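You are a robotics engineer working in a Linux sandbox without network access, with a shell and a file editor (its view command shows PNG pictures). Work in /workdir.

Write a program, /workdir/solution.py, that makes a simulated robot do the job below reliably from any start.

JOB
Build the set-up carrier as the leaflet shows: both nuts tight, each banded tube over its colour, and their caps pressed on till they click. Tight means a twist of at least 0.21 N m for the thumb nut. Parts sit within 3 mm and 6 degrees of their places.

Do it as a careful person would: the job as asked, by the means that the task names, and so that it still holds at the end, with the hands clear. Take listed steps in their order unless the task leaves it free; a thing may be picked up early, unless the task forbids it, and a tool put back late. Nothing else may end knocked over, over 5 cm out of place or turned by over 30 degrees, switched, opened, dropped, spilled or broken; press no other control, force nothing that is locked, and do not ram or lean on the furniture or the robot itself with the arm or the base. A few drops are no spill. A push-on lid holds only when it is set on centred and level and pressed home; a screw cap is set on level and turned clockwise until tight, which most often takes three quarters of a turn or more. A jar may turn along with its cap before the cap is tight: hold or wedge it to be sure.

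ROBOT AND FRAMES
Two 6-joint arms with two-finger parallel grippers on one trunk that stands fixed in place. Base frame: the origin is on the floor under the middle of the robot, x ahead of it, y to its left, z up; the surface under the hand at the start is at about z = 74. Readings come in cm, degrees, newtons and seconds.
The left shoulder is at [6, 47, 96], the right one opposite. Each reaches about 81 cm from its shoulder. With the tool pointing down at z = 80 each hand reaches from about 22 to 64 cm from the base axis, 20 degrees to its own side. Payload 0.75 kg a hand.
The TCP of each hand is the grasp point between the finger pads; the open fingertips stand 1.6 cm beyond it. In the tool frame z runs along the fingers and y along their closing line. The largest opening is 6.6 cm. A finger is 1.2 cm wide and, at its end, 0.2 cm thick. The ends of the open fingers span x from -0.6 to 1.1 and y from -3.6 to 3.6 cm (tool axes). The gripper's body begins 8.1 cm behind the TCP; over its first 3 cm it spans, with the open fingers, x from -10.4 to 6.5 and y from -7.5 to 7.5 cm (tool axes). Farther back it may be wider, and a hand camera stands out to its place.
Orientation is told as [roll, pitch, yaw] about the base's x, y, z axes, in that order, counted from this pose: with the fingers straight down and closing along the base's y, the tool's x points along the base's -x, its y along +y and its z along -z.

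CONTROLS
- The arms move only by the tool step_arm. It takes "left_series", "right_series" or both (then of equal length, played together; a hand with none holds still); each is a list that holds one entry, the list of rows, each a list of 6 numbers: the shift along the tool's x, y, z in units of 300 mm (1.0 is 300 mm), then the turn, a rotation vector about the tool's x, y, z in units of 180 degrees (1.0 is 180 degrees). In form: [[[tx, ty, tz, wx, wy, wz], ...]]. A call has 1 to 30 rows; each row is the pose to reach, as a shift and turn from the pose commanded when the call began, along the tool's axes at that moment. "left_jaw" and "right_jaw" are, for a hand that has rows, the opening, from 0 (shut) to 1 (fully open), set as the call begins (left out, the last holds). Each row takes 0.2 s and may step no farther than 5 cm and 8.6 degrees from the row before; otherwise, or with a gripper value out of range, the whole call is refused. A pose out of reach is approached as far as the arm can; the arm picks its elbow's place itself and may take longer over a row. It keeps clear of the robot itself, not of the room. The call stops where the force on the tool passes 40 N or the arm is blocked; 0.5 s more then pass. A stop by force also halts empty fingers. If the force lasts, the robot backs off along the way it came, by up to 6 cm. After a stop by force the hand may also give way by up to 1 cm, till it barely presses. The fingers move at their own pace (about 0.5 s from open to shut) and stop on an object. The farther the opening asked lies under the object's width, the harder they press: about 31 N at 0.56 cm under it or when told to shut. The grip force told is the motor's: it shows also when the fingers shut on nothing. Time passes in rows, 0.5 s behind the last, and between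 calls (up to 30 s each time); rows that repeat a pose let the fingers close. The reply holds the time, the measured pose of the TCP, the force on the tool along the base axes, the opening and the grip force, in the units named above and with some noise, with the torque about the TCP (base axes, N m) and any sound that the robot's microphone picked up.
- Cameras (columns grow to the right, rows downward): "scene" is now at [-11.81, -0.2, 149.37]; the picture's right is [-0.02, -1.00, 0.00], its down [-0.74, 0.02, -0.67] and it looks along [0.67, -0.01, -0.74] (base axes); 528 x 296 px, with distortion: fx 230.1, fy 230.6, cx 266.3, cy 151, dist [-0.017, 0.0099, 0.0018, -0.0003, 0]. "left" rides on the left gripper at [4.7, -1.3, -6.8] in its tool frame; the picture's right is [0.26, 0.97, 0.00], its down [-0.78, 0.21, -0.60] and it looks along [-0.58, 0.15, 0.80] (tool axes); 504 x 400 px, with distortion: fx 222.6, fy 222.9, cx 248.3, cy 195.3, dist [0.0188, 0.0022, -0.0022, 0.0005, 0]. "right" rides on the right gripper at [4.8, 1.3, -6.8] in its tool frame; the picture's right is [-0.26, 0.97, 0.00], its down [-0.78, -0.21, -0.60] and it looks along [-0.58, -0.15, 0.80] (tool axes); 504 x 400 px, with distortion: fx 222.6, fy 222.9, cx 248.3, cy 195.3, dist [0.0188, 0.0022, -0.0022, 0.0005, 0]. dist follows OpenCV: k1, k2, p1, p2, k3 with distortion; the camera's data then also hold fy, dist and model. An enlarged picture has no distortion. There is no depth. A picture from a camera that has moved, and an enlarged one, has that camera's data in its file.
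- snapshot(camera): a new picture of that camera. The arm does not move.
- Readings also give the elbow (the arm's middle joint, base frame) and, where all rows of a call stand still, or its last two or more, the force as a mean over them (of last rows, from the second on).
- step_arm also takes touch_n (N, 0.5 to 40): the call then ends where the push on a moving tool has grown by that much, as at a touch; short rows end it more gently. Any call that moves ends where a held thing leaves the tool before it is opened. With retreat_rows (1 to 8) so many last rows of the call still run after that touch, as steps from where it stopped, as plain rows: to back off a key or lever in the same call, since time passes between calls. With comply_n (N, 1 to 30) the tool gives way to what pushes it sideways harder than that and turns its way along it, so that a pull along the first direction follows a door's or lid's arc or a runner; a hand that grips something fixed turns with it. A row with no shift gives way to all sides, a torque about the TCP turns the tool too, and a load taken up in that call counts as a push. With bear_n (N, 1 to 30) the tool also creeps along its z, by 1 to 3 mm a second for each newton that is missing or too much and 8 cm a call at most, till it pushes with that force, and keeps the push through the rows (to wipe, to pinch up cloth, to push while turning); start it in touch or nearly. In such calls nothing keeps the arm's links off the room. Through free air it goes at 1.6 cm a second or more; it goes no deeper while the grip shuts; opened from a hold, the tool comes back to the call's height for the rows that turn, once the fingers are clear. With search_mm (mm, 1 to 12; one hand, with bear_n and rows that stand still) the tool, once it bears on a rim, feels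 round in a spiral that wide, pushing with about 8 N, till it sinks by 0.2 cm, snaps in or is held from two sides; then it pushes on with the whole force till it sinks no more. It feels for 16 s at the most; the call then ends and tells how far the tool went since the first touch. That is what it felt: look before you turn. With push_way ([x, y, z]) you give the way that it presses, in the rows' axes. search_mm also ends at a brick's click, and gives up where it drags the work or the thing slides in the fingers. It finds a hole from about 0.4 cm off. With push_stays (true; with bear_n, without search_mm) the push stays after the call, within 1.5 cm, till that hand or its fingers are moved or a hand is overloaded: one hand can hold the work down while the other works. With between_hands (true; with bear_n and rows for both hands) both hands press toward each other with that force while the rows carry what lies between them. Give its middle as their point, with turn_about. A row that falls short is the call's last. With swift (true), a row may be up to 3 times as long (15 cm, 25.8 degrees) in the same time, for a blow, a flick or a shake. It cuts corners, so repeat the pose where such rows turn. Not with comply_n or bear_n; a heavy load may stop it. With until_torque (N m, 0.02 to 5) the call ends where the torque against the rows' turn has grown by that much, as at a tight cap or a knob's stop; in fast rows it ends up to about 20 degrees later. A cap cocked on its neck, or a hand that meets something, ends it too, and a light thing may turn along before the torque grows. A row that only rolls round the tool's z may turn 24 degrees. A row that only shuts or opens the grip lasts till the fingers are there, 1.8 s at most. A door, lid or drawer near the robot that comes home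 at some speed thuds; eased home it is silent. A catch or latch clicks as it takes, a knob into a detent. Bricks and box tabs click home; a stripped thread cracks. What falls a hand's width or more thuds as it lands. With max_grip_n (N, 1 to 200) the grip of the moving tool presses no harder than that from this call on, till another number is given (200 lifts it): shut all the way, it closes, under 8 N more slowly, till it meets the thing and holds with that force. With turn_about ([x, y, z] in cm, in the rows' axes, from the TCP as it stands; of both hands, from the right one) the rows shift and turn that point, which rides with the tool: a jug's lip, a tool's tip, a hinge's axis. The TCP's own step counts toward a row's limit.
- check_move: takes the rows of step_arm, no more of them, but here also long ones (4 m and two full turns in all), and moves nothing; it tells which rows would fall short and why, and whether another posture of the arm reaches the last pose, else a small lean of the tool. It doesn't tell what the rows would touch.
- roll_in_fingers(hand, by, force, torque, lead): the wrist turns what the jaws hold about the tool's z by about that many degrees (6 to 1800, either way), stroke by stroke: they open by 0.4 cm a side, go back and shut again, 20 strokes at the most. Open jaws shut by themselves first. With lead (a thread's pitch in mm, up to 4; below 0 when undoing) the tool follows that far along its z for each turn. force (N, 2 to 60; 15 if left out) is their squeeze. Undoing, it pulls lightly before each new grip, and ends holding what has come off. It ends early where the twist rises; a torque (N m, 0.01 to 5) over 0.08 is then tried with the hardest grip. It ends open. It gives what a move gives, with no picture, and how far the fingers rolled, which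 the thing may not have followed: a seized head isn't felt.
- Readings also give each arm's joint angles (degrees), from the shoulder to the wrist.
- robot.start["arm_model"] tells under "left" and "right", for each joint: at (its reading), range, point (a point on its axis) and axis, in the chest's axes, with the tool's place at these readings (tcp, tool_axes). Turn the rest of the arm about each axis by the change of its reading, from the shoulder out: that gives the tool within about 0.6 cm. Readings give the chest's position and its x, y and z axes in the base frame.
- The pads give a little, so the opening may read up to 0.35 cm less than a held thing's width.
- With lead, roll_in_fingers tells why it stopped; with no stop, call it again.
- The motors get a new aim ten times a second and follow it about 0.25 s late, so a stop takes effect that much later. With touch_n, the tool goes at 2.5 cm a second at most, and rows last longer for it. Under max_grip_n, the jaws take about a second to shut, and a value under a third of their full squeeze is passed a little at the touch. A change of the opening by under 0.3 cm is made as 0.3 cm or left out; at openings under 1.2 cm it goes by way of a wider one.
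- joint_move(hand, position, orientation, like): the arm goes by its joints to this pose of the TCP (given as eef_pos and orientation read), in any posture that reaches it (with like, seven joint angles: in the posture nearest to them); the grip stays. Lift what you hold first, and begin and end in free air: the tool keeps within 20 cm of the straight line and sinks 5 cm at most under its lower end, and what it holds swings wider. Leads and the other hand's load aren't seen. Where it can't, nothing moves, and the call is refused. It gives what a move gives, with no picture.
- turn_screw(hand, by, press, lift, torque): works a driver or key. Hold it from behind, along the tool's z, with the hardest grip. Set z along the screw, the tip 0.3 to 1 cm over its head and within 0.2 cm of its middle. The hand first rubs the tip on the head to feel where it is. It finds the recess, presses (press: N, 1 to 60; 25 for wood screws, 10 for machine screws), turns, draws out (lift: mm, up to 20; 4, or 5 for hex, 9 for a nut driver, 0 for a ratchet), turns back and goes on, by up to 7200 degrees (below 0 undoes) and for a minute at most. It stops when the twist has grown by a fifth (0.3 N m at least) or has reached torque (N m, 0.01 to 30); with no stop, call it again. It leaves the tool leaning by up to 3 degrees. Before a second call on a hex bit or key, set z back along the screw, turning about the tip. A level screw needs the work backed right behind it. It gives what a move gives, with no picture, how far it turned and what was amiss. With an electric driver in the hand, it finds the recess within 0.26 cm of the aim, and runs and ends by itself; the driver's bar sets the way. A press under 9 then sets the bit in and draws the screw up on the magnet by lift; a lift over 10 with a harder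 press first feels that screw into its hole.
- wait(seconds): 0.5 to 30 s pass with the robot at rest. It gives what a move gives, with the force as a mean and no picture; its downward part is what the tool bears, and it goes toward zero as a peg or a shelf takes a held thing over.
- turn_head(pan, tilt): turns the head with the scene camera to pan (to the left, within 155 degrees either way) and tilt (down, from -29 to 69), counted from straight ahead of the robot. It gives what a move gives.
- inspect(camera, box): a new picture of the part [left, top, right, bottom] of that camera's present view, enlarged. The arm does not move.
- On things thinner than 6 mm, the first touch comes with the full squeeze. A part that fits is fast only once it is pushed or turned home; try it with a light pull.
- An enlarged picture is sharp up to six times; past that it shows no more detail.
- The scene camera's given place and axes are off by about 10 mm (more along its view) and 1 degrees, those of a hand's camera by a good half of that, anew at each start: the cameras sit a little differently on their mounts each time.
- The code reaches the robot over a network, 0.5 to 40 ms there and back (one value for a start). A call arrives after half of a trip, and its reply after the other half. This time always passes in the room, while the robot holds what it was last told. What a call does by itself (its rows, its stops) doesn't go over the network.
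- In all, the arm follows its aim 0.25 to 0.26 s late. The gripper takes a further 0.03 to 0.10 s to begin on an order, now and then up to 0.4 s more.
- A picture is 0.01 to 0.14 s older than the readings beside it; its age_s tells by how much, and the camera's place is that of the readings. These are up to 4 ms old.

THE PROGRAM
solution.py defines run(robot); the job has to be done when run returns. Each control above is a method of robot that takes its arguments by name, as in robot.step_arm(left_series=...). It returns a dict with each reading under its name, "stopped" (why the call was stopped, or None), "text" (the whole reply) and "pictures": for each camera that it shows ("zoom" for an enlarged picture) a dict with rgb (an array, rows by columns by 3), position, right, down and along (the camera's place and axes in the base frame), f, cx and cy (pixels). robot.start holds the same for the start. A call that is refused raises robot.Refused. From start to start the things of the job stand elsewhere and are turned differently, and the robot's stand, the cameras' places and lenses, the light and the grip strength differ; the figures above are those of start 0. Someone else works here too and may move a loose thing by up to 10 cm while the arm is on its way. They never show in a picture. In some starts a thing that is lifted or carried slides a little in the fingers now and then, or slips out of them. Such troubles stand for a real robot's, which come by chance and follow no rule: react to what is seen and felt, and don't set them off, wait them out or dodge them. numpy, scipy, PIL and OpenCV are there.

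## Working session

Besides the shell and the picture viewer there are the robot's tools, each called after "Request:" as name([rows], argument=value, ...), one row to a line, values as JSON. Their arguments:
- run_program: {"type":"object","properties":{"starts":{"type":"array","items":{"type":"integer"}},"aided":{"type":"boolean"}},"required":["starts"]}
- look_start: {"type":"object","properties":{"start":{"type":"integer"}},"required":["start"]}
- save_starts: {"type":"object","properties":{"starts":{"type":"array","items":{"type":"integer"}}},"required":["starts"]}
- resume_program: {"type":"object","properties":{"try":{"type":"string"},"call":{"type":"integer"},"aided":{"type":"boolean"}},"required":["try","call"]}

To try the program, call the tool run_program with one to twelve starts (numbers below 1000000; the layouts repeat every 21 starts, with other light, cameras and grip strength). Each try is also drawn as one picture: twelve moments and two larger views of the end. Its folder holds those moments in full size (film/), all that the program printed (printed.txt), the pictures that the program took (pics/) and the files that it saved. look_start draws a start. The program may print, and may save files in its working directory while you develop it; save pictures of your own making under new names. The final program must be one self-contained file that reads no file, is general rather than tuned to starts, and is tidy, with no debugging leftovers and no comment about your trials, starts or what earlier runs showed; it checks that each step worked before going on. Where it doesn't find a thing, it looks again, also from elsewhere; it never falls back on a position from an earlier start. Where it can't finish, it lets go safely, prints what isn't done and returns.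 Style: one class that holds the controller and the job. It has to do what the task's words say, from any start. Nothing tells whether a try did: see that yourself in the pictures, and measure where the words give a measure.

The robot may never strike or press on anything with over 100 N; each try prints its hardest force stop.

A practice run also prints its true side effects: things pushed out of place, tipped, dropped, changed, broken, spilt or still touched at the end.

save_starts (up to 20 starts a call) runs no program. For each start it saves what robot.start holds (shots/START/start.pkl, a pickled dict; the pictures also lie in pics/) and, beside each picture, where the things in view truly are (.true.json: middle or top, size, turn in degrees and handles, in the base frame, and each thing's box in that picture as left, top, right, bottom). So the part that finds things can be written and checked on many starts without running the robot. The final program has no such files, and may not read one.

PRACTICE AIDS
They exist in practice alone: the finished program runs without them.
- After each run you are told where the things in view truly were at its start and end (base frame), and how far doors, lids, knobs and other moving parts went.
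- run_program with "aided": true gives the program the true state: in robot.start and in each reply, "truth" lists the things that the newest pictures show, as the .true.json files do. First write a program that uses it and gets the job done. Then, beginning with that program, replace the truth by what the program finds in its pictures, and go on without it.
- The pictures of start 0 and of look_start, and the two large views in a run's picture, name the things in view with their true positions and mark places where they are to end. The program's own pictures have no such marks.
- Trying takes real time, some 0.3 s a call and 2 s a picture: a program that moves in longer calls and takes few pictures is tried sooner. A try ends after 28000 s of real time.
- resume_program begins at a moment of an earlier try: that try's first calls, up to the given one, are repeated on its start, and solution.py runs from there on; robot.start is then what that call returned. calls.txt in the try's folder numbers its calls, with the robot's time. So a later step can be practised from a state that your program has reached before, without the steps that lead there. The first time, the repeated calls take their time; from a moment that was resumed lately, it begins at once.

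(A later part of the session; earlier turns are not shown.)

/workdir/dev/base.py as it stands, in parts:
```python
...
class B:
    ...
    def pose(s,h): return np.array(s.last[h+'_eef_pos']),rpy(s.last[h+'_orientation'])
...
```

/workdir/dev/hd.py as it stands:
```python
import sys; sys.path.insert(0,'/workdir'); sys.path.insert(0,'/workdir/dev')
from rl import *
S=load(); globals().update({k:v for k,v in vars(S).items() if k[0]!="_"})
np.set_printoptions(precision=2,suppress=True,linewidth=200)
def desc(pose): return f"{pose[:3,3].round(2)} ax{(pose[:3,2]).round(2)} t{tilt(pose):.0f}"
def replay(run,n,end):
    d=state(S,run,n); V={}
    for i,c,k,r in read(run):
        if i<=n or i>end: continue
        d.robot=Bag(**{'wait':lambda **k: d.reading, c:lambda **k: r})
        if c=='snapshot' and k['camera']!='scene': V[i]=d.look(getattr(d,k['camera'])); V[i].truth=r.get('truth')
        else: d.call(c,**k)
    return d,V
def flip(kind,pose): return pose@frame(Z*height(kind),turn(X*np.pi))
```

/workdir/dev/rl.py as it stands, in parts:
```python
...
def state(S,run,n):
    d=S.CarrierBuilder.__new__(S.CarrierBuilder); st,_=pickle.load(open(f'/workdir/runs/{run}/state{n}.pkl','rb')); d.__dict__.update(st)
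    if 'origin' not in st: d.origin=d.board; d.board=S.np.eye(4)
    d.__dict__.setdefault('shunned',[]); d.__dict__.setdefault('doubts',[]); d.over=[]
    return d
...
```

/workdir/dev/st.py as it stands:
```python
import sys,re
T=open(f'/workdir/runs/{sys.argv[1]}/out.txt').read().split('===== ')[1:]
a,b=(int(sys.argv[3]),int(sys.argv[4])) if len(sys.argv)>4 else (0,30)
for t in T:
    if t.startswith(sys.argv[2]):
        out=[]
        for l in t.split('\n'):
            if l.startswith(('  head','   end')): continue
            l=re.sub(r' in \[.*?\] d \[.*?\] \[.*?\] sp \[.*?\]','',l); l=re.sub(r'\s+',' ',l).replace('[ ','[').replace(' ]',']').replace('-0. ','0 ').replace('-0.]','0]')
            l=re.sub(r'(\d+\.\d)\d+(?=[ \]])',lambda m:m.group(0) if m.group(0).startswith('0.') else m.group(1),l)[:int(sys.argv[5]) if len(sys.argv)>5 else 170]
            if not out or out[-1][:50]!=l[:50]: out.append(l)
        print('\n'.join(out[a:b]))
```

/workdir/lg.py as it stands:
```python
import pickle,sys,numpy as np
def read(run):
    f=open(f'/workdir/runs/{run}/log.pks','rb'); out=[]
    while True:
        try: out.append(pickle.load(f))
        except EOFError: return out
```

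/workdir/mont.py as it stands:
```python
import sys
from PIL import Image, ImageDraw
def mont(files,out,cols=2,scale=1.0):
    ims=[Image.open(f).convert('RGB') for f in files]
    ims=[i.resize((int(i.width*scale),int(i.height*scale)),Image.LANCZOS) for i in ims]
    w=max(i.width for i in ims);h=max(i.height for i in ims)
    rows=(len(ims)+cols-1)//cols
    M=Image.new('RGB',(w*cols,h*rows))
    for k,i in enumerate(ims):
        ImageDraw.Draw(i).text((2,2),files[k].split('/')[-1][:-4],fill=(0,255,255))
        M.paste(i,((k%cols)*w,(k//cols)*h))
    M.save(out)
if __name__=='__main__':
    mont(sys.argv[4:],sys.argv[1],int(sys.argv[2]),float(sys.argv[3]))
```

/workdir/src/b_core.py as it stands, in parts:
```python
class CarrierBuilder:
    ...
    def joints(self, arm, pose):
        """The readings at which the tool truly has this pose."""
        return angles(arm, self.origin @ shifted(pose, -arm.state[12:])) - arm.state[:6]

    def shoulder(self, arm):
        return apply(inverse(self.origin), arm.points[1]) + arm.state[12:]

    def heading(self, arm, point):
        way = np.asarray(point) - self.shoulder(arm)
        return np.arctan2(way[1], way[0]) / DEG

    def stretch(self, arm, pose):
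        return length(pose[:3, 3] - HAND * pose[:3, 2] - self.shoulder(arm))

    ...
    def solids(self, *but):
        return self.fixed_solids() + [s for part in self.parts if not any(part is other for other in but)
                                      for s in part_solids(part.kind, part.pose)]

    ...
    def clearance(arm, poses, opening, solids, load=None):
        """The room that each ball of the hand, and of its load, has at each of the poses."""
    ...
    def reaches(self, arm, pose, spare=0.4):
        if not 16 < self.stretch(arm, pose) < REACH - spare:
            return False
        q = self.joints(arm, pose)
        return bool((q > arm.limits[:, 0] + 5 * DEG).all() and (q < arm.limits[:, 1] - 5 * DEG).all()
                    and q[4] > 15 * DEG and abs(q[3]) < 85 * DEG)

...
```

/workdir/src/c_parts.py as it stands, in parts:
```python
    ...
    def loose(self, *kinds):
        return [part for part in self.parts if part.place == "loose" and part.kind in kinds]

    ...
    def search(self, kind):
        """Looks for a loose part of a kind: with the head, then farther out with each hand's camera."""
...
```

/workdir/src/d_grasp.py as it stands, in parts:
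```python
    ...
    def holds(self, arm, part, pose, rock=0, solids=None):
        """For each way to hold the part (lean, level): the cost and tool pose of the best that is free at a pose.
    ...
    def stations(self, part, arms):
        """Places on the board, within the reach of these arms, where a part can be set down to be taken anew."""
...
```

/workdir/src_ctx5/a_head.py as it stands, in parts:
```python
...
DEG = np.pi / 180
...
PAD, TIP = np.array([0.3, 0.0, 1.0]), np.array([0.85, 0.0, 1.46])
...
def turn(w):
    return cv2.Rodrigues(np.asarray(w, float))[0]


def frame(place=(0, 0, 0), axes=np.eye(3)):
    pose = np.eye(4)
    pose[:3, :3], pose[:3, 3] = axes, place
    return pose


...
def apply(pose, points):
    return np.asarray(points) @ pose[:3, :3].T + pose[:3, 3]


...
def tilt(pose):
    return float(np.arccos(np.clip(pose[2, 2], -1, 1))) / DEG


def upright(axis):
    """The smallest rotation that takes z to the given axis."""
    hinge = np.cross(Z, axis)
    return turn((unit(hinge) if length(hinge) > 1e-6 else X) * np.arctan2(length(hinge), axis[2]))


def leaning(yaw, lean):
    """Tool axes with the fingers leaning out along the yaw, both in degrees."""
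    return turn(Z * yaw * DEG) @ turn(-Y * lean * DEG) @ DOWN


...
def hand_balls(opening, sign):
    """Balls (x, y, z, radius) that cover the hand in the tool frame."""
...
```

View /workdir/v/m.png

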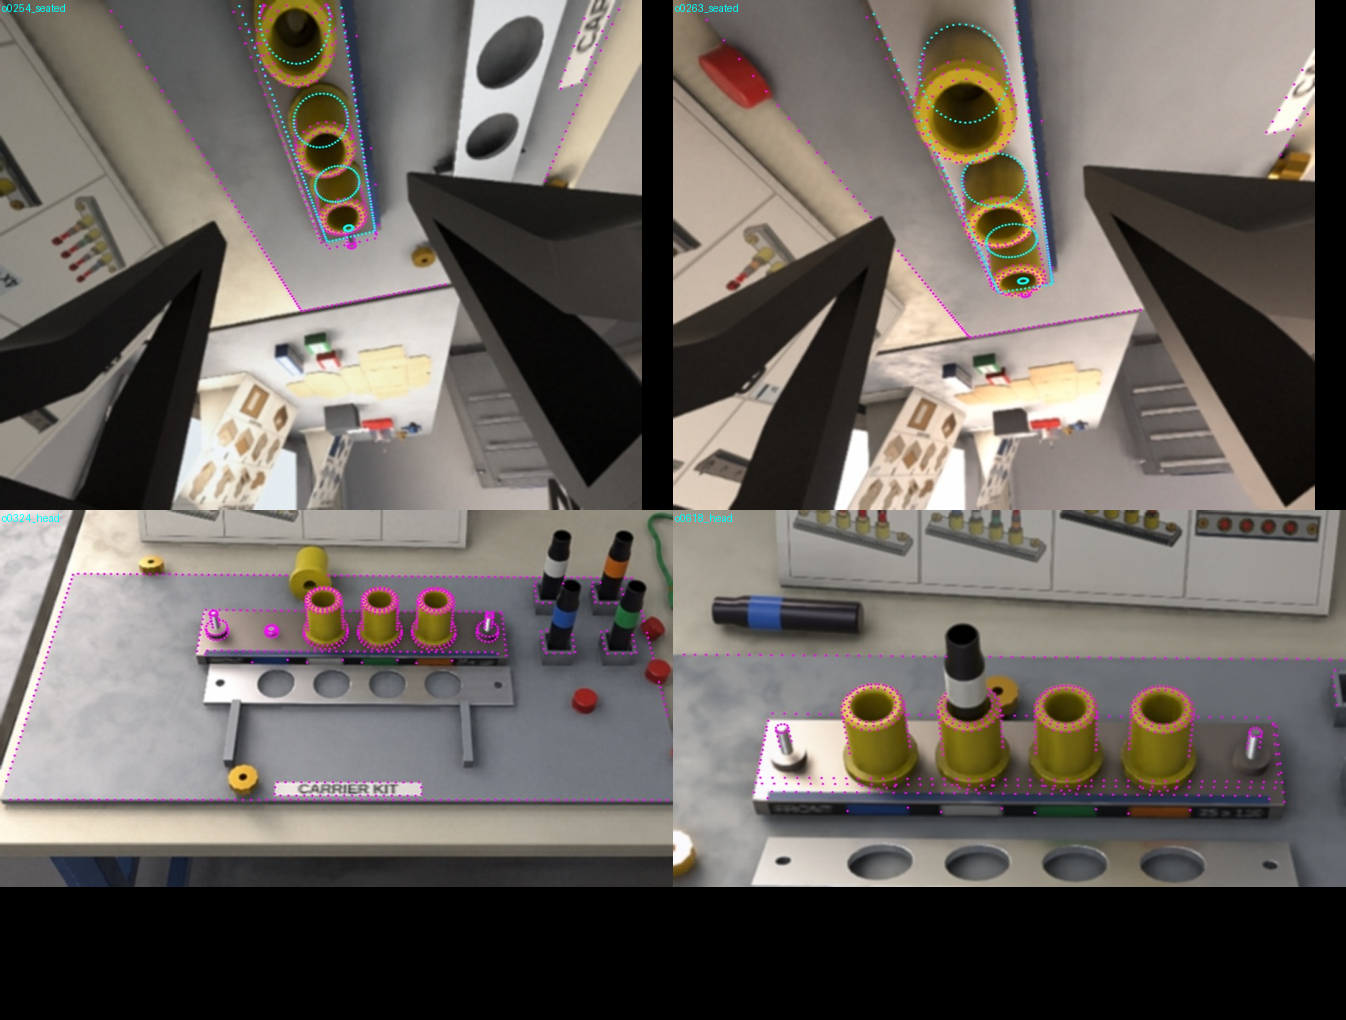

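```bash
cd /workdir; grep -c "LOST" runs/02[123]*/out.txt | tr '\n' ' ' | sed 's/runs.//g;s/.out.txt//g;s/_start/:/g'; echo; for a in "188 tube.1" "169 tube.3" "174 tube.2" "187 tube.1"; do set -- $a; echo "--- $a"; python3 dev/st.py 024_start$1 "${2/./ }" 0 40 150 | grep -v "^ grip.*True\|^ #\| look " | sed -n 4,14p; done
```

```text
021:126:0 021:127:1 021:128:0 021:129:0 021:130:0 021:132:0 021:133:0 021:134:0 021:136:0 021:138:0 021:139:0 021:140:0 022:138:0 022:140:0 023:127:0 023:132:2 023:136:0 023:152:0 023:156:0 023:158:0 023:162:0 023:163:1 023:164:0 023:165:0 023:166:0 023:167:0 
--- 188 tube.1
 plan tube [-1.5 -23.5 0.] ax[0 0] t0 -> right yaw-9 lean34 roll0 z7.2 st39.7 | yaw47 lean34 roll0 z9.8 st57.9 [0. 9.3 2.6] True 2.3 0.27
 INJECT 347 tube [-1.6 -23.5 8.0] ax[-0.5 0.2] t1
 grip LOST 350 0.0
 SEATED 362 tube False [-0.07 9.2 2.5] ax[-0.7 -1.4] t2 0.18 0.18 ERR [-1.7 32.8 2.5] true t48
 loose tube 1 [3.2 -24.6 2.9] ax[53.2 -15.6] t105 TILTED 0.63 0.63 ERR [1.2 -2.6 -4.0] true t8
 FIND tube 367 loose [3.2 -24.6 2.9] ax[53.2 -15.6] t105 ERR [1.2 -2.6 -4.0] true t8
 plan tube [3.2 -24.6 2.9] ax[53.2 -15.6] t105 -> None 0.15
 loose tube 1 [3.1 -24.6 5.2] ax[44.9 -14.3] t125 TILTED 0.19 0.19 ERR [0.39 -2.5 -3.5] true t8
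 loose tube 3 [13.2 -29.1 -1.2] ax[-44.3 19.6] t58 TILTED 0.22 0.22 ERR [2.4 3.2 -3.7] true t0
 loose tube 1 [3.1 -24.4 3.0] ax[53.5 -14.5] t104 TILTED 0.63 0.63 ERR [1.1 -2.3 -3.9] true t8
 FIND tube 381 loose [3.1 -24.4 3.0] ax[53.5 -14.5] t104 ERR [1.1 -2.3 -3.9] true t8
--- 169 tube.3
 plan tube [-1.5 -30.5 0.] ax[0.1 -0.1] t0 -> right yaw26 lean23 roll0 z7.2 st38.4 | yaw48 lean23 roll0 z9.8 st56.6 [0. -3.1 2.6] True 0.83 0.26
 INJECT 475 tube [1.5 -23.1 8.4] ax[-0.2 -0.3] t0
 grip LOST 478 0.0
 SEATED 489 tube False [-0.09 -3.1 2.6] ax[1.2 0.2] t1 0.33 0.33 ERR [0.02 -6.2 0.02] true t0
 loose tube 1 [1.5 -23.0 -0.26] ax[53.3 -17.3] t78 TILTED 0.68 0.68 ERR [5.0 -1.6 -4.5] true t0
 FIND tube 494 loose [1.5 -23.0 -0.26] ax[53.3 -17.3] t78 ERR [5.0 -1.6 -4.5] true t0
 plan tube [1.5 -23.0 -0.26] ax[53.3 -17.3] t78 -> right yaw160 lean-12 roll10 z1.4 st57.1 | yaw13 lean-0 roll4 z1.2 st55.0 [-6.5 -0.79 1.2] False 24.
 loose tube 1 [-0.35 -22.9 1.3] ax[56.4 -8.4] t96 TILTED 0.3 0.3 ERR [3.4 -0.64 -4.7] true t0
 loose tube 3 [1.1 -23.2 1.0] ax[53.5 -19.1] t82 TILTED 0.24 0.24 ERR [4.6 -1.9 -3.7] true t0
 loose tube 1 [1.5 -23.1 -0.25] ax[53.3 -17.3] t78 TILTED 0.66 0.66 ERR [5.0 -1.5 -4.6] true t0
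 FIND tube 509 loose [1.5 -23.1 -0.25] ax[53.3 -17.3] t78 ERR [5.0 -1.5 -4.6] true t0
--- 174 tube.2
 plan tube [6.5 -23.5 0.] ax[0.3 -0.1] t0 -> right yaw28 lean39 roll0 z7.2 st55.9 | yaw41 lean39 roll0 z9.8 st58.7 [0. -9.3 2.6] False 8.5 0.43
 settle 441 False 5 [-0.63 -0.49 2.8] -> [0.19 0.12 0.32] [0.21 -0.03 0.13]
 lower (0.22 0.10 5.53|2) (-0.12 -0.07 5.57|-2) (0.12 0.13 5.52|3) (-0.26 -0.12 5.55|-3) (0.09 0.12 5.54|2) (-0.25 -0.18 5.55|-3) (-0.03 -0.04 5.53|2)
 settle 462 True 5 [-0.47 -0.33 2.6] -> [-0.1 0.01 0.29] [-0.09 0.06 0.08]
 lower (0.18 0.19 5.51|9) (-0.04 0.10 5.50|3) (0.23 0.25 5.50|7) (-0.10 -0.16 5.55|2) (0.21 0.24 5.49|9) (-0.16 -0.38 5.58|-3) (0.02 -0.19 5.51|2) (-0
 lower (0.28 0.14 5.51|3) (0.00 -0.14 5.54|-1) (0.16 0.04 5.51|1) (-0.10 -0.11 5.51|-1) (0.23 0.09 5.49|8) (-0.10 -0.20 5.80|-4) (0.32 -0.00 5.48|8) (
 lower (0.25 0.20 5.46|2) (-0.07 -0.16 5.48|-2) (0.19 0.05 5.45|2) (-0.06 -0.12 5.44|-2) (0.21 0.11 5.44|1) (-0.10 -0.15 5.45|-3) (0.15 0.08 5.44|2) (
 lower (0.33 0.18 5.45|3) (0.02 -0.05 5.43|-1) (0.19 0.12 5.44|2)
 plan tube [0. -9.3 2.6] ax[0. 0.] t0 -> left yaw-42 lean39 roll0 z9.8 st58.2 | yaw-34 lean39 roll0 z9.8 st50.5 [0. 3.1 2.6] True 2.5 0.17
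 loose tube 1 [-0.11 -7.5 12.9] ax[-1.2 2.9] t177 TILTED 0.3 0.3 ERR [-7.9 5.5 5.4] true t104
 loose tube 3 [-0.69 -11.7 13.5] ax[-6.2 8.6] t169 TILTED 0.3 0.3 ERR [-8.9 1.8 6.1] true t104
--- 187 tube.1
 plan tube [-1.5 -23.5 0.] ax[0.3 0.1] t0 -> right yaw-4 lean46 roll-0 z7.2 st39.4 | yaw49 lean46 roll0 z9.8 st58.3 [0. 9.3 2.6] True 3.8 0.25
 INJECT 297 tube [-0.28 -21.5 10.] ax[-0.8 1.6] t2
 grip LOST 300 0.0
 SEATED 311 tube False [-0.01 9.3 2.5] ax[0. -1.] t1 0.19 0.19 ERR [9.0 25.9 6.7] true t90
 loose tube 1 [-34.6 25.2 -3.5] ax[27.2 -31.5] t47 TILTED 0.3 0.3 ERR [-22.8 38.9 -1.0] true t90
 loose tube 1 [-30.4 17.8 2.9] ax[-21.5 44.4] t120 TILTED 0.26 0.26 ERR [-23.4 38.8 -1.1] true t90
 loose tube 1 [-30.3 16.6 2.1] ax[12. 51.4] t113 TILTED 0.46 0.46 ERR [-20.1 38.2 -1.2] true t90
 loose tube 1 [-30.3 16.6 2.1] ax[12. 51.3] t113 TILTED 0.46 0.46 ERR [-20.1 38.2 -1.2] true t90
 loose tube 1 [-35.2 19.0 1.3] ax[46.1 31.5] t103 TILTED 0.37 0.37 ERR [-21.7 38.8 -1.1] true t90
 FIND tube 316 lost [-33.9 18.4 0.35] ax[28.6 49.6] t90 ERR [-22.1 39.9 -0.95] true t90
FAILED tube 1 ^
```

```bash
cd /workdir; f=""; for a in "188 366" "169 493" "187 315" "174 0" "172 0" "186 0"; do set -- $a; n=$2; if [ $n = 0 ]; then n=$(( $(grep -m1 "FIND tube" runs/024_start$1/out.txt | awk '{print $3}') - 1 )); fi; f="$f runs/024_start$1/o0${n}_head.jpg"; done; python3 mont.py v/m.png 2 0.9 $f; grep -h "FIND tube" runs/024*/out.txt | awk '{print $4}' | sort | uniq -c; for d in runs/024*; do echo -n "${d: -3}: "; for t in 1 3; do python3 dev/st.py $(basename $d) "tube $t" 0 400 300 | grep -m1 "FIND" | sed 's/ax\[[^]]*\]//;s/FIND tube//' | tr '\n' '|'; done; echo; done
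```

```text
     31 loose
      1 lost
      5 set
168:   522 loose [9.1 -13.6 1.4]  t101 ERR [0.66 -0.14 -0.61] true t99|
169:   325 loose [15.6 12.4 -0.23]  t86 ERR [0.3 0.05 -0.23] true t90|  494 loose [1.5 -23.0 -0.26]  t78 ERR [5.0 -1.6 -4.5] true t0|
170: 
171:   380 loose [5.3 -7.5 1.5]  t94 ERR [0.08 0.05 -0.14] true t90|
172:   362 loose [17.8 -0.37 0.09]  t88 ERR [0.21 0.02 -0.16] true t90|  535 loose [1.8 -29.4 1.3]  t91 ERR [1.9 -0.72 -2.0] true t90|
174:   320 loose [16.6 -15.8 0.11]  t89 ERR [0.29 0.08 -0.22] true t90|  660 set [-1.5 -30.5 0.]  t0 ERR [-0.01 0.02 0] true t0|
178: 
180:   367 loose [17.4 0.6 -0.01]  t87 ERR [0.12 0.09 -0.12] true t90|
184:   307 loose [14.4 2.4 -1.0]  t76 ERR [0.21 -0.09 -0.04] true t90|  474 set [-1.5 -30.5 0.]  t0 ERR [-0.06 0.01 0] true t0|
186:   486 loose [13.4 -11.2 -0.5]  t85 ERR [0.53 0.06 -0.47] true t90|  664 loose [8.3 -5.5 1.5]  t74 ERR [0.2 0. -0.15] true t75|
187:   316 lost [-33.9 18.4 0.35]  t90 ERR [-22.1 39.9 -0.95] true t90|  380 loose [4.3 -30.0 0.26]  t89 ERR [0.74 -0.42 -0.82] true t90|
188:   367 loose [3.2 -24.6 2.9]  t105 ERR [1.2 -2.6 -4.0] true t8|  627 loose [0.23 -33.8 0.87]  t96 ERR [0.37 -0.27 -0.39] true t97|
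```

View /workdir/v/m.png

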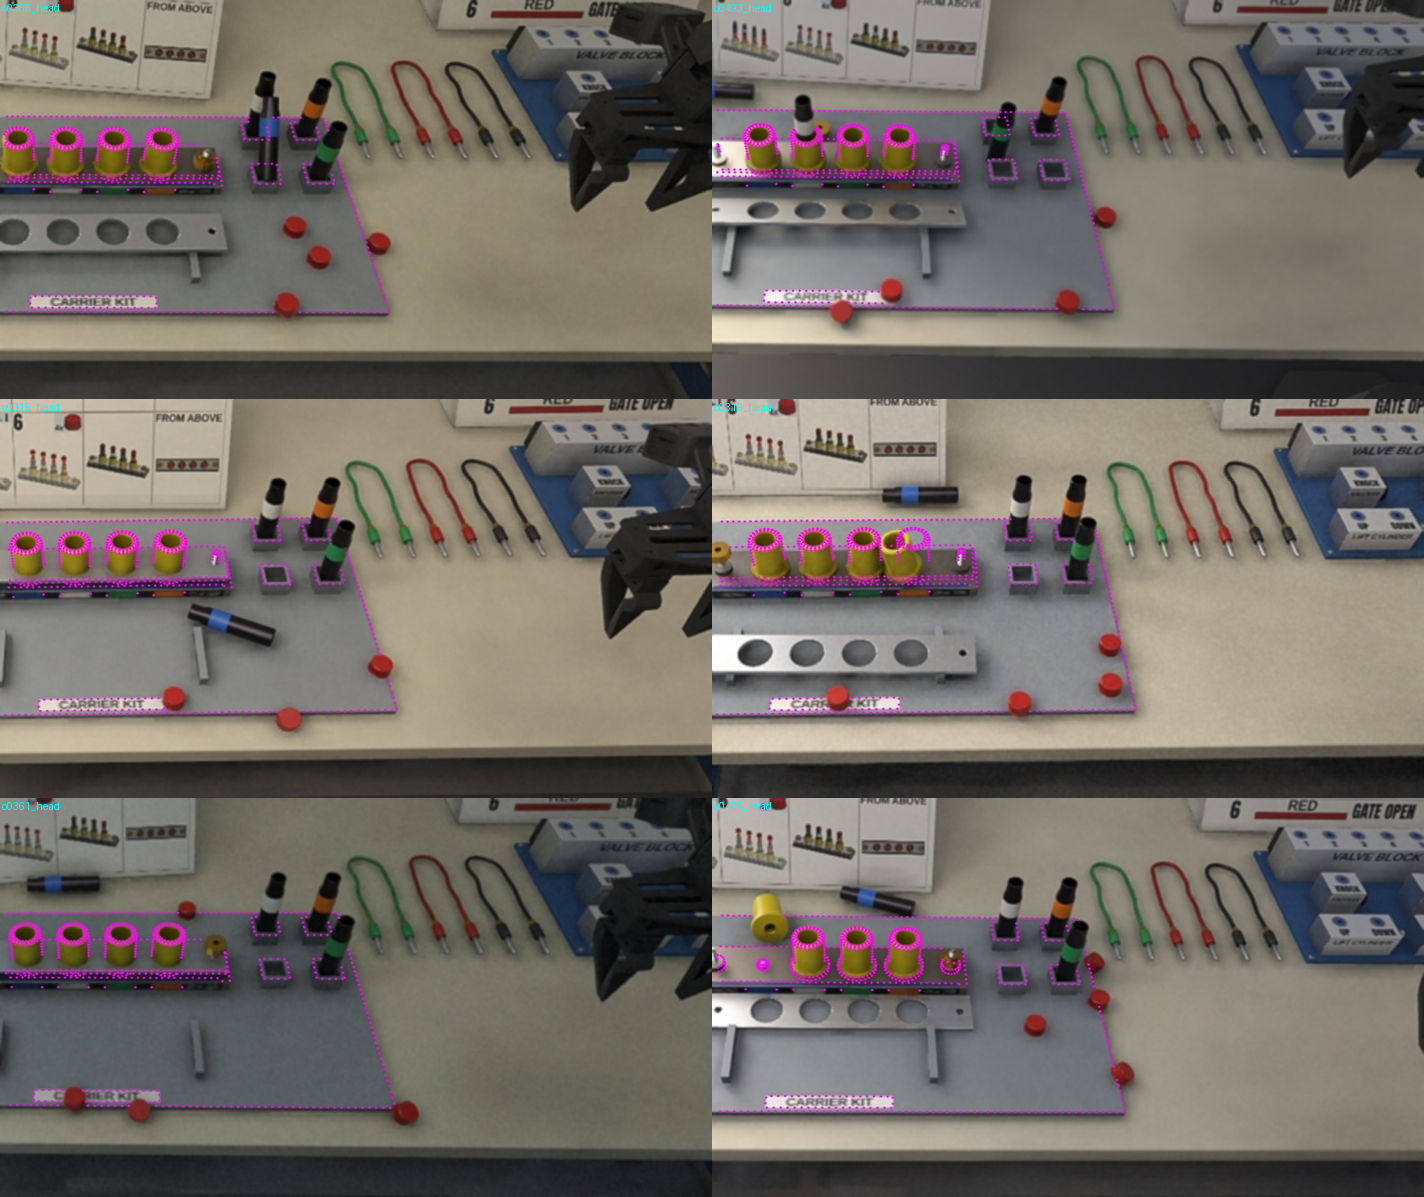

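```bash
cd /workdir; python3 dev/st.py 024_start184 "cup 4" 4 12 200; echo; python3 dev/st.py 024_start169 "nut 1" 5 20 150; echo; python3 dev/st.py 024_start178 "cup 1" 0 6 150;  echo; python3 dev/st.py 024_start187 "nut" 5 16 150
```

```text
 plan cup [-20.0 33.2 0] ax[0 0] t0 -> left yaw-35 lean0 roll0 z3.8 st34.7 | yaw-41 lean-0 roll0 z3.8 st47.4 [-12.6 22. 0.] False 6.6 0.67
 plan cup [0.83 31.7 0] ax[0 0] t0 -> left yaw-24 lean16 roll0 z3.8 st47.8 | yaw-49 lean16 roll0 z3.8 st56.9 [-7.1 6. 0.] False 3.8 0.4
 loose cup 1 [0.73 31.5 0] ax[0 0.] t0 flat 0.88 0.81 ERR [0.03 -0.05 0.05] true t0
 plan cup [0.73 31.5 0] ax[0 0.] t0 -> left yaw-24 lean16 roll0 z3.8 st47.7 | yaw-49 lean16 roll0 z3.8 st56.8 [-7.1 6. 0.] False 3.8 0.49
 grip 53 True 0.84 0.74 o 3.8 [0.6 31.6 1.8] ax[-0.2 -0.2] t0 ERR [-0.01 0 0.04] true t0
 # 54 step_arm stopped in row 10 (left hand): the held thing left the tool; the commanded pose is now the measured one | 
 INJECT 54 cup [-2.8 13.7 6.5] ax[0.2 -0.2] t0
FAILED cup 4 ^^^^^^^^^

 grip 228 True 0.91 0.88 o 2.8 [-0.14 15.5 6.2] ax[0.4 -0.4] t1 ERR [-0.04 -0.02 0.09] true t1
 grip 232 True 0.92 0.92 o 2.8 [-0.09 15.5 5.4] ax[-0.1 0] t0 ERR [0.01 0.01 0.05] true t0
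 INJECT 234 nut [0.08 15.3 5.0] ax[-0.5 0.4] t1
 lower (0.15 -0.16 1.17|2) (0.08 -0.15 1.10|7) (-0.11 0.19 1.82|-3)
 SEATED 247 nut False [-0.14 15.3 3.9] ax[0.2 -0.1] t0 0.23 0.44 ERR [7.2 -7. 3.9] true t0
 loose nut 1 [8.6 10.0 0] ax[0. 0] t0 flat 0.82 0.8 ERR [0.05 0.03 0] true t0
 plan nut [8.6 10.0 0] ax[0. 0] t0 -> left yaw-32 lean16 roll0 z1.1 st56.1 | yaw-32 lean16 roll0 z5.0 st46.1 [0. 15.5 3.9] True 1.8 0.35
 loose nut 1 [8.6 10.0 0.] ax[0. 0.] t0 flat 0.92 0.92 ERR [0.03 0.03 0.] true t0
 plan nut [8.6 10.0 0.] ax[0. 0.] t0 -> left yaw-32 lean16 roll0 z1.1 st56.1 | yaw-32 lean16 roll0 z5.0 st46.1 [0. 15.5 3.9] True 1.8 0.35
 loose nut 1 [6.5 1.7 0.] ax[0. 0] t0 flat 0.9 0.91 ERR [0.01 -0.04 0.] true t0
 plan nut [6.5 1.7 0.] ax[0. 0] t0 -> None 0.34
 loose nut 1 [6.5 1.7 0.] ax[0 0] t0 flat 0.91 0.9 ERR [0.05 -0.03 0.] true t0
 plan nut [6.5 1.7 0.] ax[0 0] t0 -> None 0.33
 plan nut [6.5 1.7 0.] ax[0 0] t0 -> None 0.34
 plan nut [6.5 1.7 0.] ax[0 0] t0 -> None 0.33

cup 1 190 270.7
 plan cup [6.4 -2.4 2.5] ax[57. 0.9] t96 -> None 0.16
 loose cup 1 [6.4 -2.4 2.4] ax[57. 0.6] t96 TILTED 0.86 0.77 ERR [0.09 -0.05 -0.09] true t96
 loose cup 3 [6.4 -2.4 2.5] ax[57. 0.7] t96 TILTED 0.85 0.76 ERR [0.05 -0.03 -0.05] true t96
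 plan cup [6.4 -2.4 2.5] ax[57. 0.7] t96 -> None 0.18
 loose cup 1 [6.4 -2.3 2.5] ax[56.9 -0.4] t97 TILTED 0.85 0.74 ERR [0.06 -0.01 -0.04] true t96

 grip 268 True 0.93 0.92 o 2.8 [-19.5 16.2 1.7] ax[0.2 -0.1] t0 ERR [0.09 0. -0.04] true t0
 grip 271 True 0.93 0.93 o 2.8 [0.01 15.5 6.6] ax[-0.1 -0.2] t0 ERR [0.01 -0.03 0.02] true t0
 grip 274 True 0.92 0.92 o 2.8 [-0.08 15.4 5.3] ax[0.6 -0.7] t1 ERR [0.03 -0.02 0.07] true t1
 INJECT 276 nut [0.22 15.2 5.0] ax[-0.7 0.6] t1
 lower (0.21 -0.27 1.09|-2) (0.22 -0.27 1.09|-1) (0.11 -0.04 1.34|-3)
 SEATED 283 nut True [-0.01 15.7 3.9] ax[0.4 0.3] t1 0.43 0.61 ERR [-1. 1.0 0.14] true t90
SAVED 283
```

```bash
cd /workdir; python3 - <<'E'
import re,glob,numpy as np
R={}
for f in glob.glob('runs/02[234]*/out.txt'):
    for l in open(f):
        m=re.match(r' SEATED (\d+) (\w+) (\w+) .* t(\d+) ([\d.]+) ([\d.]+) ERR \[(.*?)\] true t(\d+)',l)
        if m:
            good=np.linalg.norm(np.array(m.group(7).split(),float))<0.7 and int(m.group(8))<8
            R.setdefault((m.group(2),bool(good)),[]).append((float(m.group(5)),float(m.group(6)),int(m.group(4))))
for k in sorted(R):
    a=np.array(R[k]); s=1 if k[1] else -1
    print(k,len(a),'score',np.sort(a[:,0])[::s][:5],'share',np.sort(a[:,1])[::s][:5],'tilt',a[:,2].max())
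E
cd dev; cat > hp.py <<'E'
from hd import *
d=state(S,'024_start169',212); nut=Bag(kind='nut',pose=frame((6.5,1.7,0)),place='loose'); d.parts.append(nut)
for a in d.arms: print(a.name,d.shoulder(a),list(d.holds(a,nut,nut.pose)))
a=d.left; print(a.limits.T/DEG); h=d.heading(a,nut.pose[:3,3])
for lean in (-30,-20,16,23):
  for sw in ((-165,-150,-135,-120,120,135,150,165) if lean<0 else (-45,-30,0,30,45)):
    ax=leaning(h+sw,lean); T=frame(nut.pose[:3,3]+Z*1.25-ax@PAD,ax); c=d.clearance(a,[T],4,d.solids(nut))[0]
    print(lean,sw,round(d.stretch(a,T),1),d.reaches(a,T),(d.joints(a,T)/DEG)[3:].round(),c.min().round(2),hand_balls(4,1)[c.argmin()])
E
python3 hp.py
```

```text
('cap', False) 15 score [0.21 0.16 0.16 0.15 0.14] share [0.42 0.32 0.32 0.3  0.28] tilt 2.0
('cap', True) 63 score [0.62 0.68 0.71 0.71 0.77] share [0.66 0.66 0.66 0.66 0.67] tilt 4.0
('cup', False) 13 score [0.11 0.09 0.08 0.08 0.06] share [0.18 0.16 0.16 0.15 0.13] tilt 2.0
('cup', True) 101 score [0.79 0.8  0.8  0.8  0.82] share [0.65 0.65 0.66 0.68 0.69] tilt 2.0
('nut', False) 11 score [0.53 0.5  0.43 0.31 0.23] share [0.61 0.52 0.51 0.44 0.39] tilt 1.0
('nut', True) 36 score [0.84 0.84 0.85 0.85 0.86] share [0.86 0.87 0.88 0.88 0.88] tilt 1.0
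('plate', False) 7 score [0.58 0.58 0.55 0.54 0.53] share [0.58 0.58 0.55 0.54 0.53] tilt 5.0
('plate', True) 20 score [0.85 0.86 0.86 0.86 0.86] share [0.85 0.86 0.86 0.86 0.86] tilt 2.0
('tube', False) 17 score [0.39 0.36 0.35 0.34 0.34] share [0.39 0.36 0.35 0.34 0.34] tilt 3.0
('tube', True) 79 score [0.61 0.64 0.65 0.66 0.68] share [0.61 0.64 0.65 0.66 0.68] tilt 2.0
left [-43.41  43.01  21.05] []
right [-42.56 -50.54  20.76] []
[[-175. -104.    2. -175. -105. -175.]
 [ 175.   70.  178.  175.  126.  175.]]
-30 -165 54.5 True [ -16.   35. -154.] -1.01 [-2.7   2.65 -6.7   0.33]
-30 -150 55.8 True [ -25.   44. -132.] -1.26 [-2.7   4.8  -5.3   0.29]
-30 -135 57.7 True [ -29.   56. -117.] -1.41 [-2.7  -2.65 -5.3   0.29]
-30 -120 60.2 False [ -29.   73. -107.] -1.35 [-2.7  -2.65 -5.3   0.29]
-30 120 60.2 False [ 29.  73. 101.] -0.12 [ 2.42  4.57 -4.35  0.26]
-30 135 57.7 True [ 29.  56. 111.] -0.44 [-1.39  3.73 -2.    0.19]
-30 150 55.8 True [ 26.  44. 126.] -1.02 [ 0.06  4.57 -4.35  0.26]
-30 165 54.5 True [ 16.  35. 148.] -2.17 [-2.3   4.57 -4.35  0.26]
-20 -165 57.6 True [  -7.   54. -163.] -0.34 [-2.7   2.65 -5.3   0.29]
-20 -150 58.4 True [ -13.   59. -144.] -1.09 [-2.7   4.8  -5.3   0.29]
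-20 -135 59.7 False [ -16.   69. -128.] -0.78 [-2.7  -2.65 -5.3   0.29]
-20 -120 61.4 False [ -19.   77. -114.] -1.17 [-2.7  -2.65 -5.3   0.29]
-20 120 61.4 False [ 19.  77. 108.] -0.14 [ 2.42  4.57 -4.35  0.26]
-20 135 59.7 False [ 17.  69. 122.] -0.49 [ 0.06  4.57 -4.35  0.26]
-20 150 58.4 True [ 13.  59. 138.] -1.02 [-2.3   4.57 -4.35  0.26]
-20 165 57.6 True [  7.  54. 157.] -1.62 [-2.3   4.57 -4.35  0.26]
16 -45 61.0 False [ 12.  75. -54.] -0.34 [ 0.06 -4.57 -4.35  0.26]
16 -30 60.1 False [  9.  71. -38.] -1.23 [ 2.42 -4.57 -4.35  0.26]
16 0 59.3 False [ 0. 64. -3.] -1.11 [ 5.3 -1.4 -7.5  1.9]
16 30 60.1 False [-9. 71. 32.] -1.16 [ 5.3 -1.4 -7.5  1.9]
16 45 61.0 False [-12.  75.  48.] -0.68 [ 5.3 -1.4 -7.5  1.9]
23 -45 59.4 False [ 19.  66. -60.] -0.49 [ 0.06 -4.57 -4.35  0.26]
23 -30 58.1 True [ 16.  56. -44.] -1.38 [ 5.3 -1.4 -7.5  1.9]
23 0 56.9 True [ 0. 47. -3.] -1.28 [ 5.3 -1.4 -7.5  1.9]
23 30 58.1 True [-15.  56.  38.] -1.77 [ 5.3 -1.4 -7.5  1.9]
23 45 59.4 False [-19.  66.  54.] -0.96 [ 5.3 -1.4 -7.5  1.9]
```

```bash
cd /workdir; python3 dev/st.py 024_start178 "cup 4" 0 40 170 | grep "plan.* t9"; python3 dev/st.py 024_start186 "cup 4" 0 40 170 | grep "plan.* t9"; cd dev; cat > hp.py <<'E'
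from hd import *
for run,n in (('024_start178',126),('024_start186',102)):
    d=state(S,run,n); cup=[p for p in d.loose('cup') if tilt(p.pose)>45][0]; print(desc(cup.pose))
    for a in d.arms:
        T=d.holds(a,cup,cup.pose); print(a.name,{k:round(w.cost,1) for k,w in T.items()})
        for st in d.stations(cup,[a]):
            standing=d.holds(a,cup,st,12); c=apply(st,Z*2.5); print(' station',st[:2,3],sorted({k[0] for k in standing}))
            for sw in (0,45,90,135,180):
                axis=-turn(Z*(d.heading(a,c)+sw)*DEG)@X
                print('   ',sw,sorted({k[0] for k in d.holds(a,cup,frame(c-axis*2.75,upright(axis)))}))
            break
E
python3 hp.py
```

```text
 plan cup [6.4 -2.4 2.5] ax[57. 0.9] t96 -> None 0.16
 plan cup [6.8 5.2 2.5] ax[56.9 1.] t97 -> left yaw3 lean26 roll-20 z2.1 st58.1 | yaw117 lean35 roll-2 z2.5 st55.0 [-1.9 25.5 2.5] False 21.3 1.74
[ 6.43 -2.41  2.56] ax[ 0.99  0.02 -0.11] t96
left {}
 station [ 3.85 29.  ] [-60, -45, -30, -20, -10, 0, 8, 16, 23, 29, 34, 39, 46, 54, 64]
    0 [-90, -75, -60, 54, 64, 75, 90, 105]
    45 [-120, -90, -75, -60, -45, 46, 54, 64, 75, 90, 105, 125]
    90 [-135, -120, -90, -75, -60, -45, 54, 64, 75, 90, 105, 125, 140]
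    135 [-135, -120, -90, -75, 64, 75, 90, 105, 125, 140]
    180 [-120, -90, 90, 105, 125]
right {}
 station [-14.65 -23.  ] [-60, -45, -30, -20, -10, 0, 8, 16, 23, 29, 34, 39, 46, 54, 64]
    0 [-120, -90, -75, 64, 75, 90, 105, 125]
    45 [-120, -90, -75, -60, -45, 39, 46, 54, 64, 75, 90, 105, 125, 140]
    90 [-135, -120, -90, -75, -60, -45, 39, 46, 54, 64, 75, 90, 105, 125, 140]
    135 [-135, -120, -90, -75, -60, 75, 90, 105, 125, 140]
    180 [-120, -90, -75, -60, 64, 75, 90, 105]
[6.89 5.21 2.58] ax[ 0.99  0.02 -0.12] t97
left {(140, 3.8): np.float64(2.2), (125, 3.8): np.float64(2.4), (140, 4.5): np.float64(3.8), (-135, 3.8): np.float64(5.9), (-135, 4.5): np.float64(6.7)}
 station [ 1.85 23.  ] [-60, -45, -30, -20, -10, 0, 8, 16, 23, 29, 34, 39, 46, 54, 64]
    0 [-90, -75, -60, 54, 64, 75, 90, 105]
    45 [-120, -90, -75, -60, -45, 54, 64, 75, 90, 105, 125]
    90 [-135, -120, -90, -75, -60, -45, 46, 54, 64, 75, 90, 105, 125, 140]
    135 [-135, -120, -90, -75, 64, 75, 90, 105, 125, 140]
    180 [-120, -90, 90, 105, 125]
right {}
 station [-15.15 -23.  ] [-60, -45, -30, -20, -10, 0, 8, 16, 23, 29, 34, 39, 46, 54, 64]
    0 [-120, -90, -75, -60, 64, 75, 90, 105, 125, 140]
    45 [-120, -90, -75, -60, -45, 39, 46, 54, 64, 75, 90, 105, 125, 140]
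    90 [-135, -120, -90, -75, -60, -45, 46, 54, 64, 75, 90, 105, 125, 140]
    135 [-135, -120, -90, -75, -60, 75, 90, 105, 125, 140]
    180 [-120, -90, -75, 64, 75, 90, 105]
```

```bash
cd /workdir; python3 - <<'E'
import re,glob,numpy as np
for f in sorted(glob.glob('runs/024*/out.txt')):
    seen=set(); n=0; out=[]
    for l in open(f):
        m=re.match(r'\s*(head|grip|SEATED|INJECT) (\d+)',l)
        if m: n=int(m.group(2))
        if 'INJECT' in l and ('cap' in l or 'nut' in l): out.append('>'+l.split()[2]+re.sub(r'\s+',' ',re.sub(r'\.\d*','',re.search(r'\[.*?\]',l).group(0))))
        m=re.match(r'  loose (cap|nut) (\d) (\[.*?\]) .* t(\d+) \w+ ([\d.]+) ([\d.]+) ERR \[(.*?)\] true t(\d+)',l)
        if m and int(m.group(8))>75 and np.linalg.norm(np.array(m.group(7).split(),float))<1.5:
            p=tuple(np.array(m.group(3)[1:-1].split(),float).round().astype(int).tolist())
            if p not in seen: seen.add(p); out.append(f"@{n} {m.group(1)}{p} t{m.group(4)}/{m.group(8)} {m.group(5)}")
    print(f.split('/')[-2][9:],' '.join(out))
E
```

```text
168 >nut[-12 13 9] >cap[-3 5 15 ] >cap[ 10 -27 11]
169 >nut[ 0 15 5]
170 >nut[ 0 15 5] >cap[-4 2 15] @466 cap(-6, 3, 0) t0/180 0.58 @466 cap(-7, 3, 1) t48/180 0.63 @466 cap(-6, 3, 1) t28/180 0.68 >cap[ 0 -25 10] @563 cap(3, -28, 0) t0/180 0.76 @563 cap(3, -28, 1) t179/180 0.85
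171 >nut[-4 0 10] @294 nut(-4, 1, 1) t91/90 0.81 >cap[-1 7 16] >cap[ -7 -20 5]
172 >nut[-19 29 1] >cap[-20 2 15]
174 >nut[-1 19 6] >cap[-1 -5 15]
178 >nut[-19 11 3] >cap[ 8 18 7 ] >cap[-11 -33 8]
180 >nut[-6 16 3] >cap[-20 -6 9]
184 >nut[-19 20 5 ] >cap[ -1 -24 11]
186 >nut[ 0 -15 7] @410 nut(1, -12, 2) t21/161 0.84 @410 nut(1, -13, 2) t0/161 0.82
187 >nut[ 0 15 5] >cap[-20 -8 12 ]
188 >nut[-14 8 6] @286 nut(-19, 8, 0) t0/180 0.8 @286 nut(-18, 8, 0) t0/180 0.77 @286 nut(-17, 1, 0) t38/180 0.83 @286 nut(-18, 1, 0) t0/180 0.78 >cap[-20 -22 2]
```

```bash
cd /workdir; python3 dev/st.py 024_start188 "nut" 7 30 130 | grep -v "^ plan" | head -14; python3 dev/st.py 024_start170 "cap 1" 7 30 130 | head -12; ls runs/024_start170 | grep "cap" | tr '\n' ' '; ls runs/024_start188 | grep "nut" | tr '\n' ' '; cat dev/crop.py | head -20
```

```text
 INJECT 280 nut [-14.5 8.0 6.6] ax[-0.3 0.4] t0
 grip LOST 283 0.0
 loose nut 1 [-18.6 8.4 0] ax[0 0] t0 flat 0.8 0.79 ERR [-0.33 -0.03 0] true t180
 loose nut 1 [-18.4 8.3 0] ax[0 0.] t0 flat 0.77 0.74 ERR [-0.13 -0.16 0] true t180
 loose nut 1 [-17.1 0.64 0.06] ax[-32.8 12.2] t38 TILTED 0.83 0.74 ERR [-0.02 0.11 -0.1] true t180
 loose nut 1 [-17.9 0.94 0] ax[0. 0] t0 flat 0.78 0.76 ERR [-0.36 0.24 0] true t180
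 grip 306 True 0.75 0.64 o 2.6 [-17.8 0.6 1.8] ax[0.4 0.5] t1 ERR [-0.12 -0.09 -0.16] true t176
 grip 309 True 0.79 0.69 o 2.6 [0.26 -15.9 6.6] ax[0.2 0.4] t0 ERR [-0.04 -0.11 -0.21] true t177
 grip 315 True 0.82 0.75 o 2.6 [0.07 -15.5 5.2] ax[0.3 0.3] t0 ERR [-0.03 -0.06 -0.32] true t177
 grip 317 True 0.84 0.76 o 2.6 [0.08 -15.5 5.2] ax[0.6 0.3] t1 ERR [-0.01 -0.04 -0.38] true t177
 lower (0.13 0.00 0.64|-3) (0.03 -0.02 0.06|2)
 grip 321 True 0.82 0.75 o 2.6 [0.02 -15.5 3.9] ax[-0.2 0] t0 ERR [0.02 -0.01 -0.46] true t178
 SEATED 329 nut True [-0.26 -15.5 3.9] ax[0.5 0.2] t1 0.5 0.52 ERR [-0.25 -0.06 1.3] true t180
SAVED 329
 plan cap [-20.6 -11.4 0] ax[0. 0] t0 -> left yaw-67 lean39 roll-0 z1.0 st57.3 | yaw-42 lean39 roll0 z13.6 st52.9 [0. 9.3 12.6] Tr
 grip 448 True 0.83 0.74 o 2.6 [-20.7 -11.3 2.0] ax[3.7 -0.6] t4 ERR [0.09 -0.03 -0.05] true t4
 INJECT 449 cap [-4.0 2.9 15.0] ax[0.8 0.3] t1
 # 450 step_arm None | heard: thud
 grip LOST 452 0.0
 look 460 l 0.44/321 [-3.4 12.6 18.4] d [0.07 0. -0.03] [-0.03 -0.11 0.1]
 SEATED 463 cap False [-0.03 9.1 12.6] ax[0.3 -0.3] t0 0.1 0.19 ERR [6.2 6.2 12.6] true t180
 loose cap 1 [-6.0 2.8 0] ax[0. 0] t0 flat 0.58 0.56 ERR [0.24 -0.09 0] true t180
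 plan cap [-5.5 -36.8 -0.9] ax[0. 0] t0 -> right yaw65 lean34 roll0 z0.15 st37.7 | yaw47 lean34 roll0 z13.6 st58.2 [0. 9.3 12.6] T
 plan cap [-21.5 -30.8 -0.8] ax[-26.4 0.4] t27 -> right yaw5 lean-18 roll-3 z0.31 st33.7 | yaw-163 lean-45 roll0 z13.8 st56.8 [0. 
 plan cap [-6.2 -30.9 0] ax[0. 0] t0 -> right yaw-32 lean34 roll0 z1.0 st35.0 | yaw47 lean34 roll0 z13.6 st58.2 [0. 9.3 12.6] True
 plan cap [-6.0 2.8 0] ax[0. 0] t0 -> left yaw-35 lean29 roll0 z1.0 st56.0 | yaw-42 lean29 roll0 z13.6 st56.2 [0. 9.3 12.6] True 4
o0041_cap11.jpg o0041_cap12.jpg o0041_cap13.jpg o0041_cap14.jpg o0438_cap15.jpg o0465_cap14.jpg o0469_cap15.jpg o0472_cap15.jpg o0475_cap15.jpg o0479_cap15.jpg o0482_cap15.jpg o0485_cap15.jpg o0490_cap15.jpg o0493_cap15.jpg o0496_cap15.jpg o0500_cap15.jpg o0536_cap15.jpg o0563_cap14.jpg o0566_cap15.jpg o0569_cap15.jpg o0573_cap15.jpg o0576_cap15.jpg o0579_cap15.jpg o0582_cap15.jpg o0040_nut10.jpg o0040_nut9.jpg o0265_nut15.jpg o0285_nut14.jpg o0289_nut15.jpg o0292_nut15.jpg o0295_nut15.jpg import sys; sys.path.insert(0,'/workdir')
from lg import *
import cv2
# crop raw pictures round the cyan overlay:  crop.py OUT run:file ...
out=[]; cache={}
for a in sys.argv[2:]:
    run,f=a.split(':'); import glob
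    f=glob.glob(f'/workdir/runs/{run}/o{int(f):04d}_*')[-1]
    if run not in cache: cache[run]={n:r for n,c,k,r in read(run)}
    n=int(f.split('/')[-1][1:5]); o=cv2.imread(f).astype(int)
    m=(o[...,0]-o[...,2]>90)&(o[...,1]-o[...,2]>90); v,u=np.nonzero(m); cu,cv_=np.median(u)/1.5,np.median(v)/1.5; h=max(25,1.0*max(np.ptp(np.percentile(u,[2,98])),np.ptp(np.percentile(v,[2,98])))/1.5*0.8)
    rgb=list(cache[run][n]['pictures'].values())[0]['rgb']
    im=cv2.resize(cv2.getRectSubPix(rgb,(int(2*h),int(2*h)),(cu,cv_)),(300,300),interpolation=cv2.INTER_CUBIC)[...,::-1].copy(); cv2.putText(im,str(n),(3,14),0,0.5,(255,0,255)); out.append(im)
while len(out)%4: out.append(0*out[0])
cv2.imwrite(sys.argv[1],np.vstack([np.hstack(out[i:i+4]) for i in range(0,len(out),4)]))
```

```bash
cd /workdir; a=024_start170; b=024_start188; python3 dev/crop.py v/m.png $a:438 $a:465 $a:469 $a:479 $a:563 $a:566 $a:569 $a:576 $b:265 $b:285 $b:289 $b:295 $b:306 $b:315 $b:329 $b:279; python3 dev/st.py 024_start170 "cap 3" 0 60 150 | grep "3\.[0-9]* -2[78]" | head
```

```text
 loose cap 1 [3.3 -27.8 0.] ax[0 0.] t0 flat 0.76 0.66 ERR [0.16 -0.16 0.] true t180
 plan cap [3.3 -27.8 0.] ax[0 0.] t0 -> right yaw-1 lean16 roll-0 z0.85 st46.8 | yaw39 lean16 roll0 z13.4 st56.3 [0. -3.1 12.6] True 3.4 0.36
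 loose cap 1 [3.2 -27.7 1.2] ax[0.4 -0.4] t179 TILTED 0.85 0.78 ERR [0.09 -0.07 -0.15] true t180
 loose cap 3 [3.1 -27.7 1.4] ax[-0.1 -0.1] t180 TILTED 0.84 0.76 ERR [-0.01 -0.06 0.03] true t180
 plan cap [3.1 -27.7 1.4] ax[-0.1 -0.1] t180 -> None 0.2
 plan cap [3.1 -27.7 1.4] ax[-0.1 -0.1] t180 -> None 0.18
numpy/_core/fromnumeric.py:3860: RuntimeWarning: Mean of empty slice.
  return _methods._mean(a, axis=axis, dtype=dtype,
numpy/_core/_methods.py:144: RuntimeWarning: invalid value encountered in scalar divide
  ret = ret.dtype.type(ret / rcount)
Traceback (most recent call last):
  File "/workdir/dev/crop.py", line 11, in <module>
    m=(o[...,0]-o[...,2]>90)&(o[...,1]-o[...,2]>90); v,u=np.nonzero(m); cu,cv_=np.median(u)/1.5,np.median(v)/1.5; h=max(25,1.0*max(np.ptp(np.percentile(u,[2,98])),np.ptp(np.percentile(v,[2,98])))/1.5*0.8)
                                                                                                                                          ~~~~~~~~~~~~~^^^^^^^^^^
IndexError: index 0 is out of bounds for axis 0 with size 0
```

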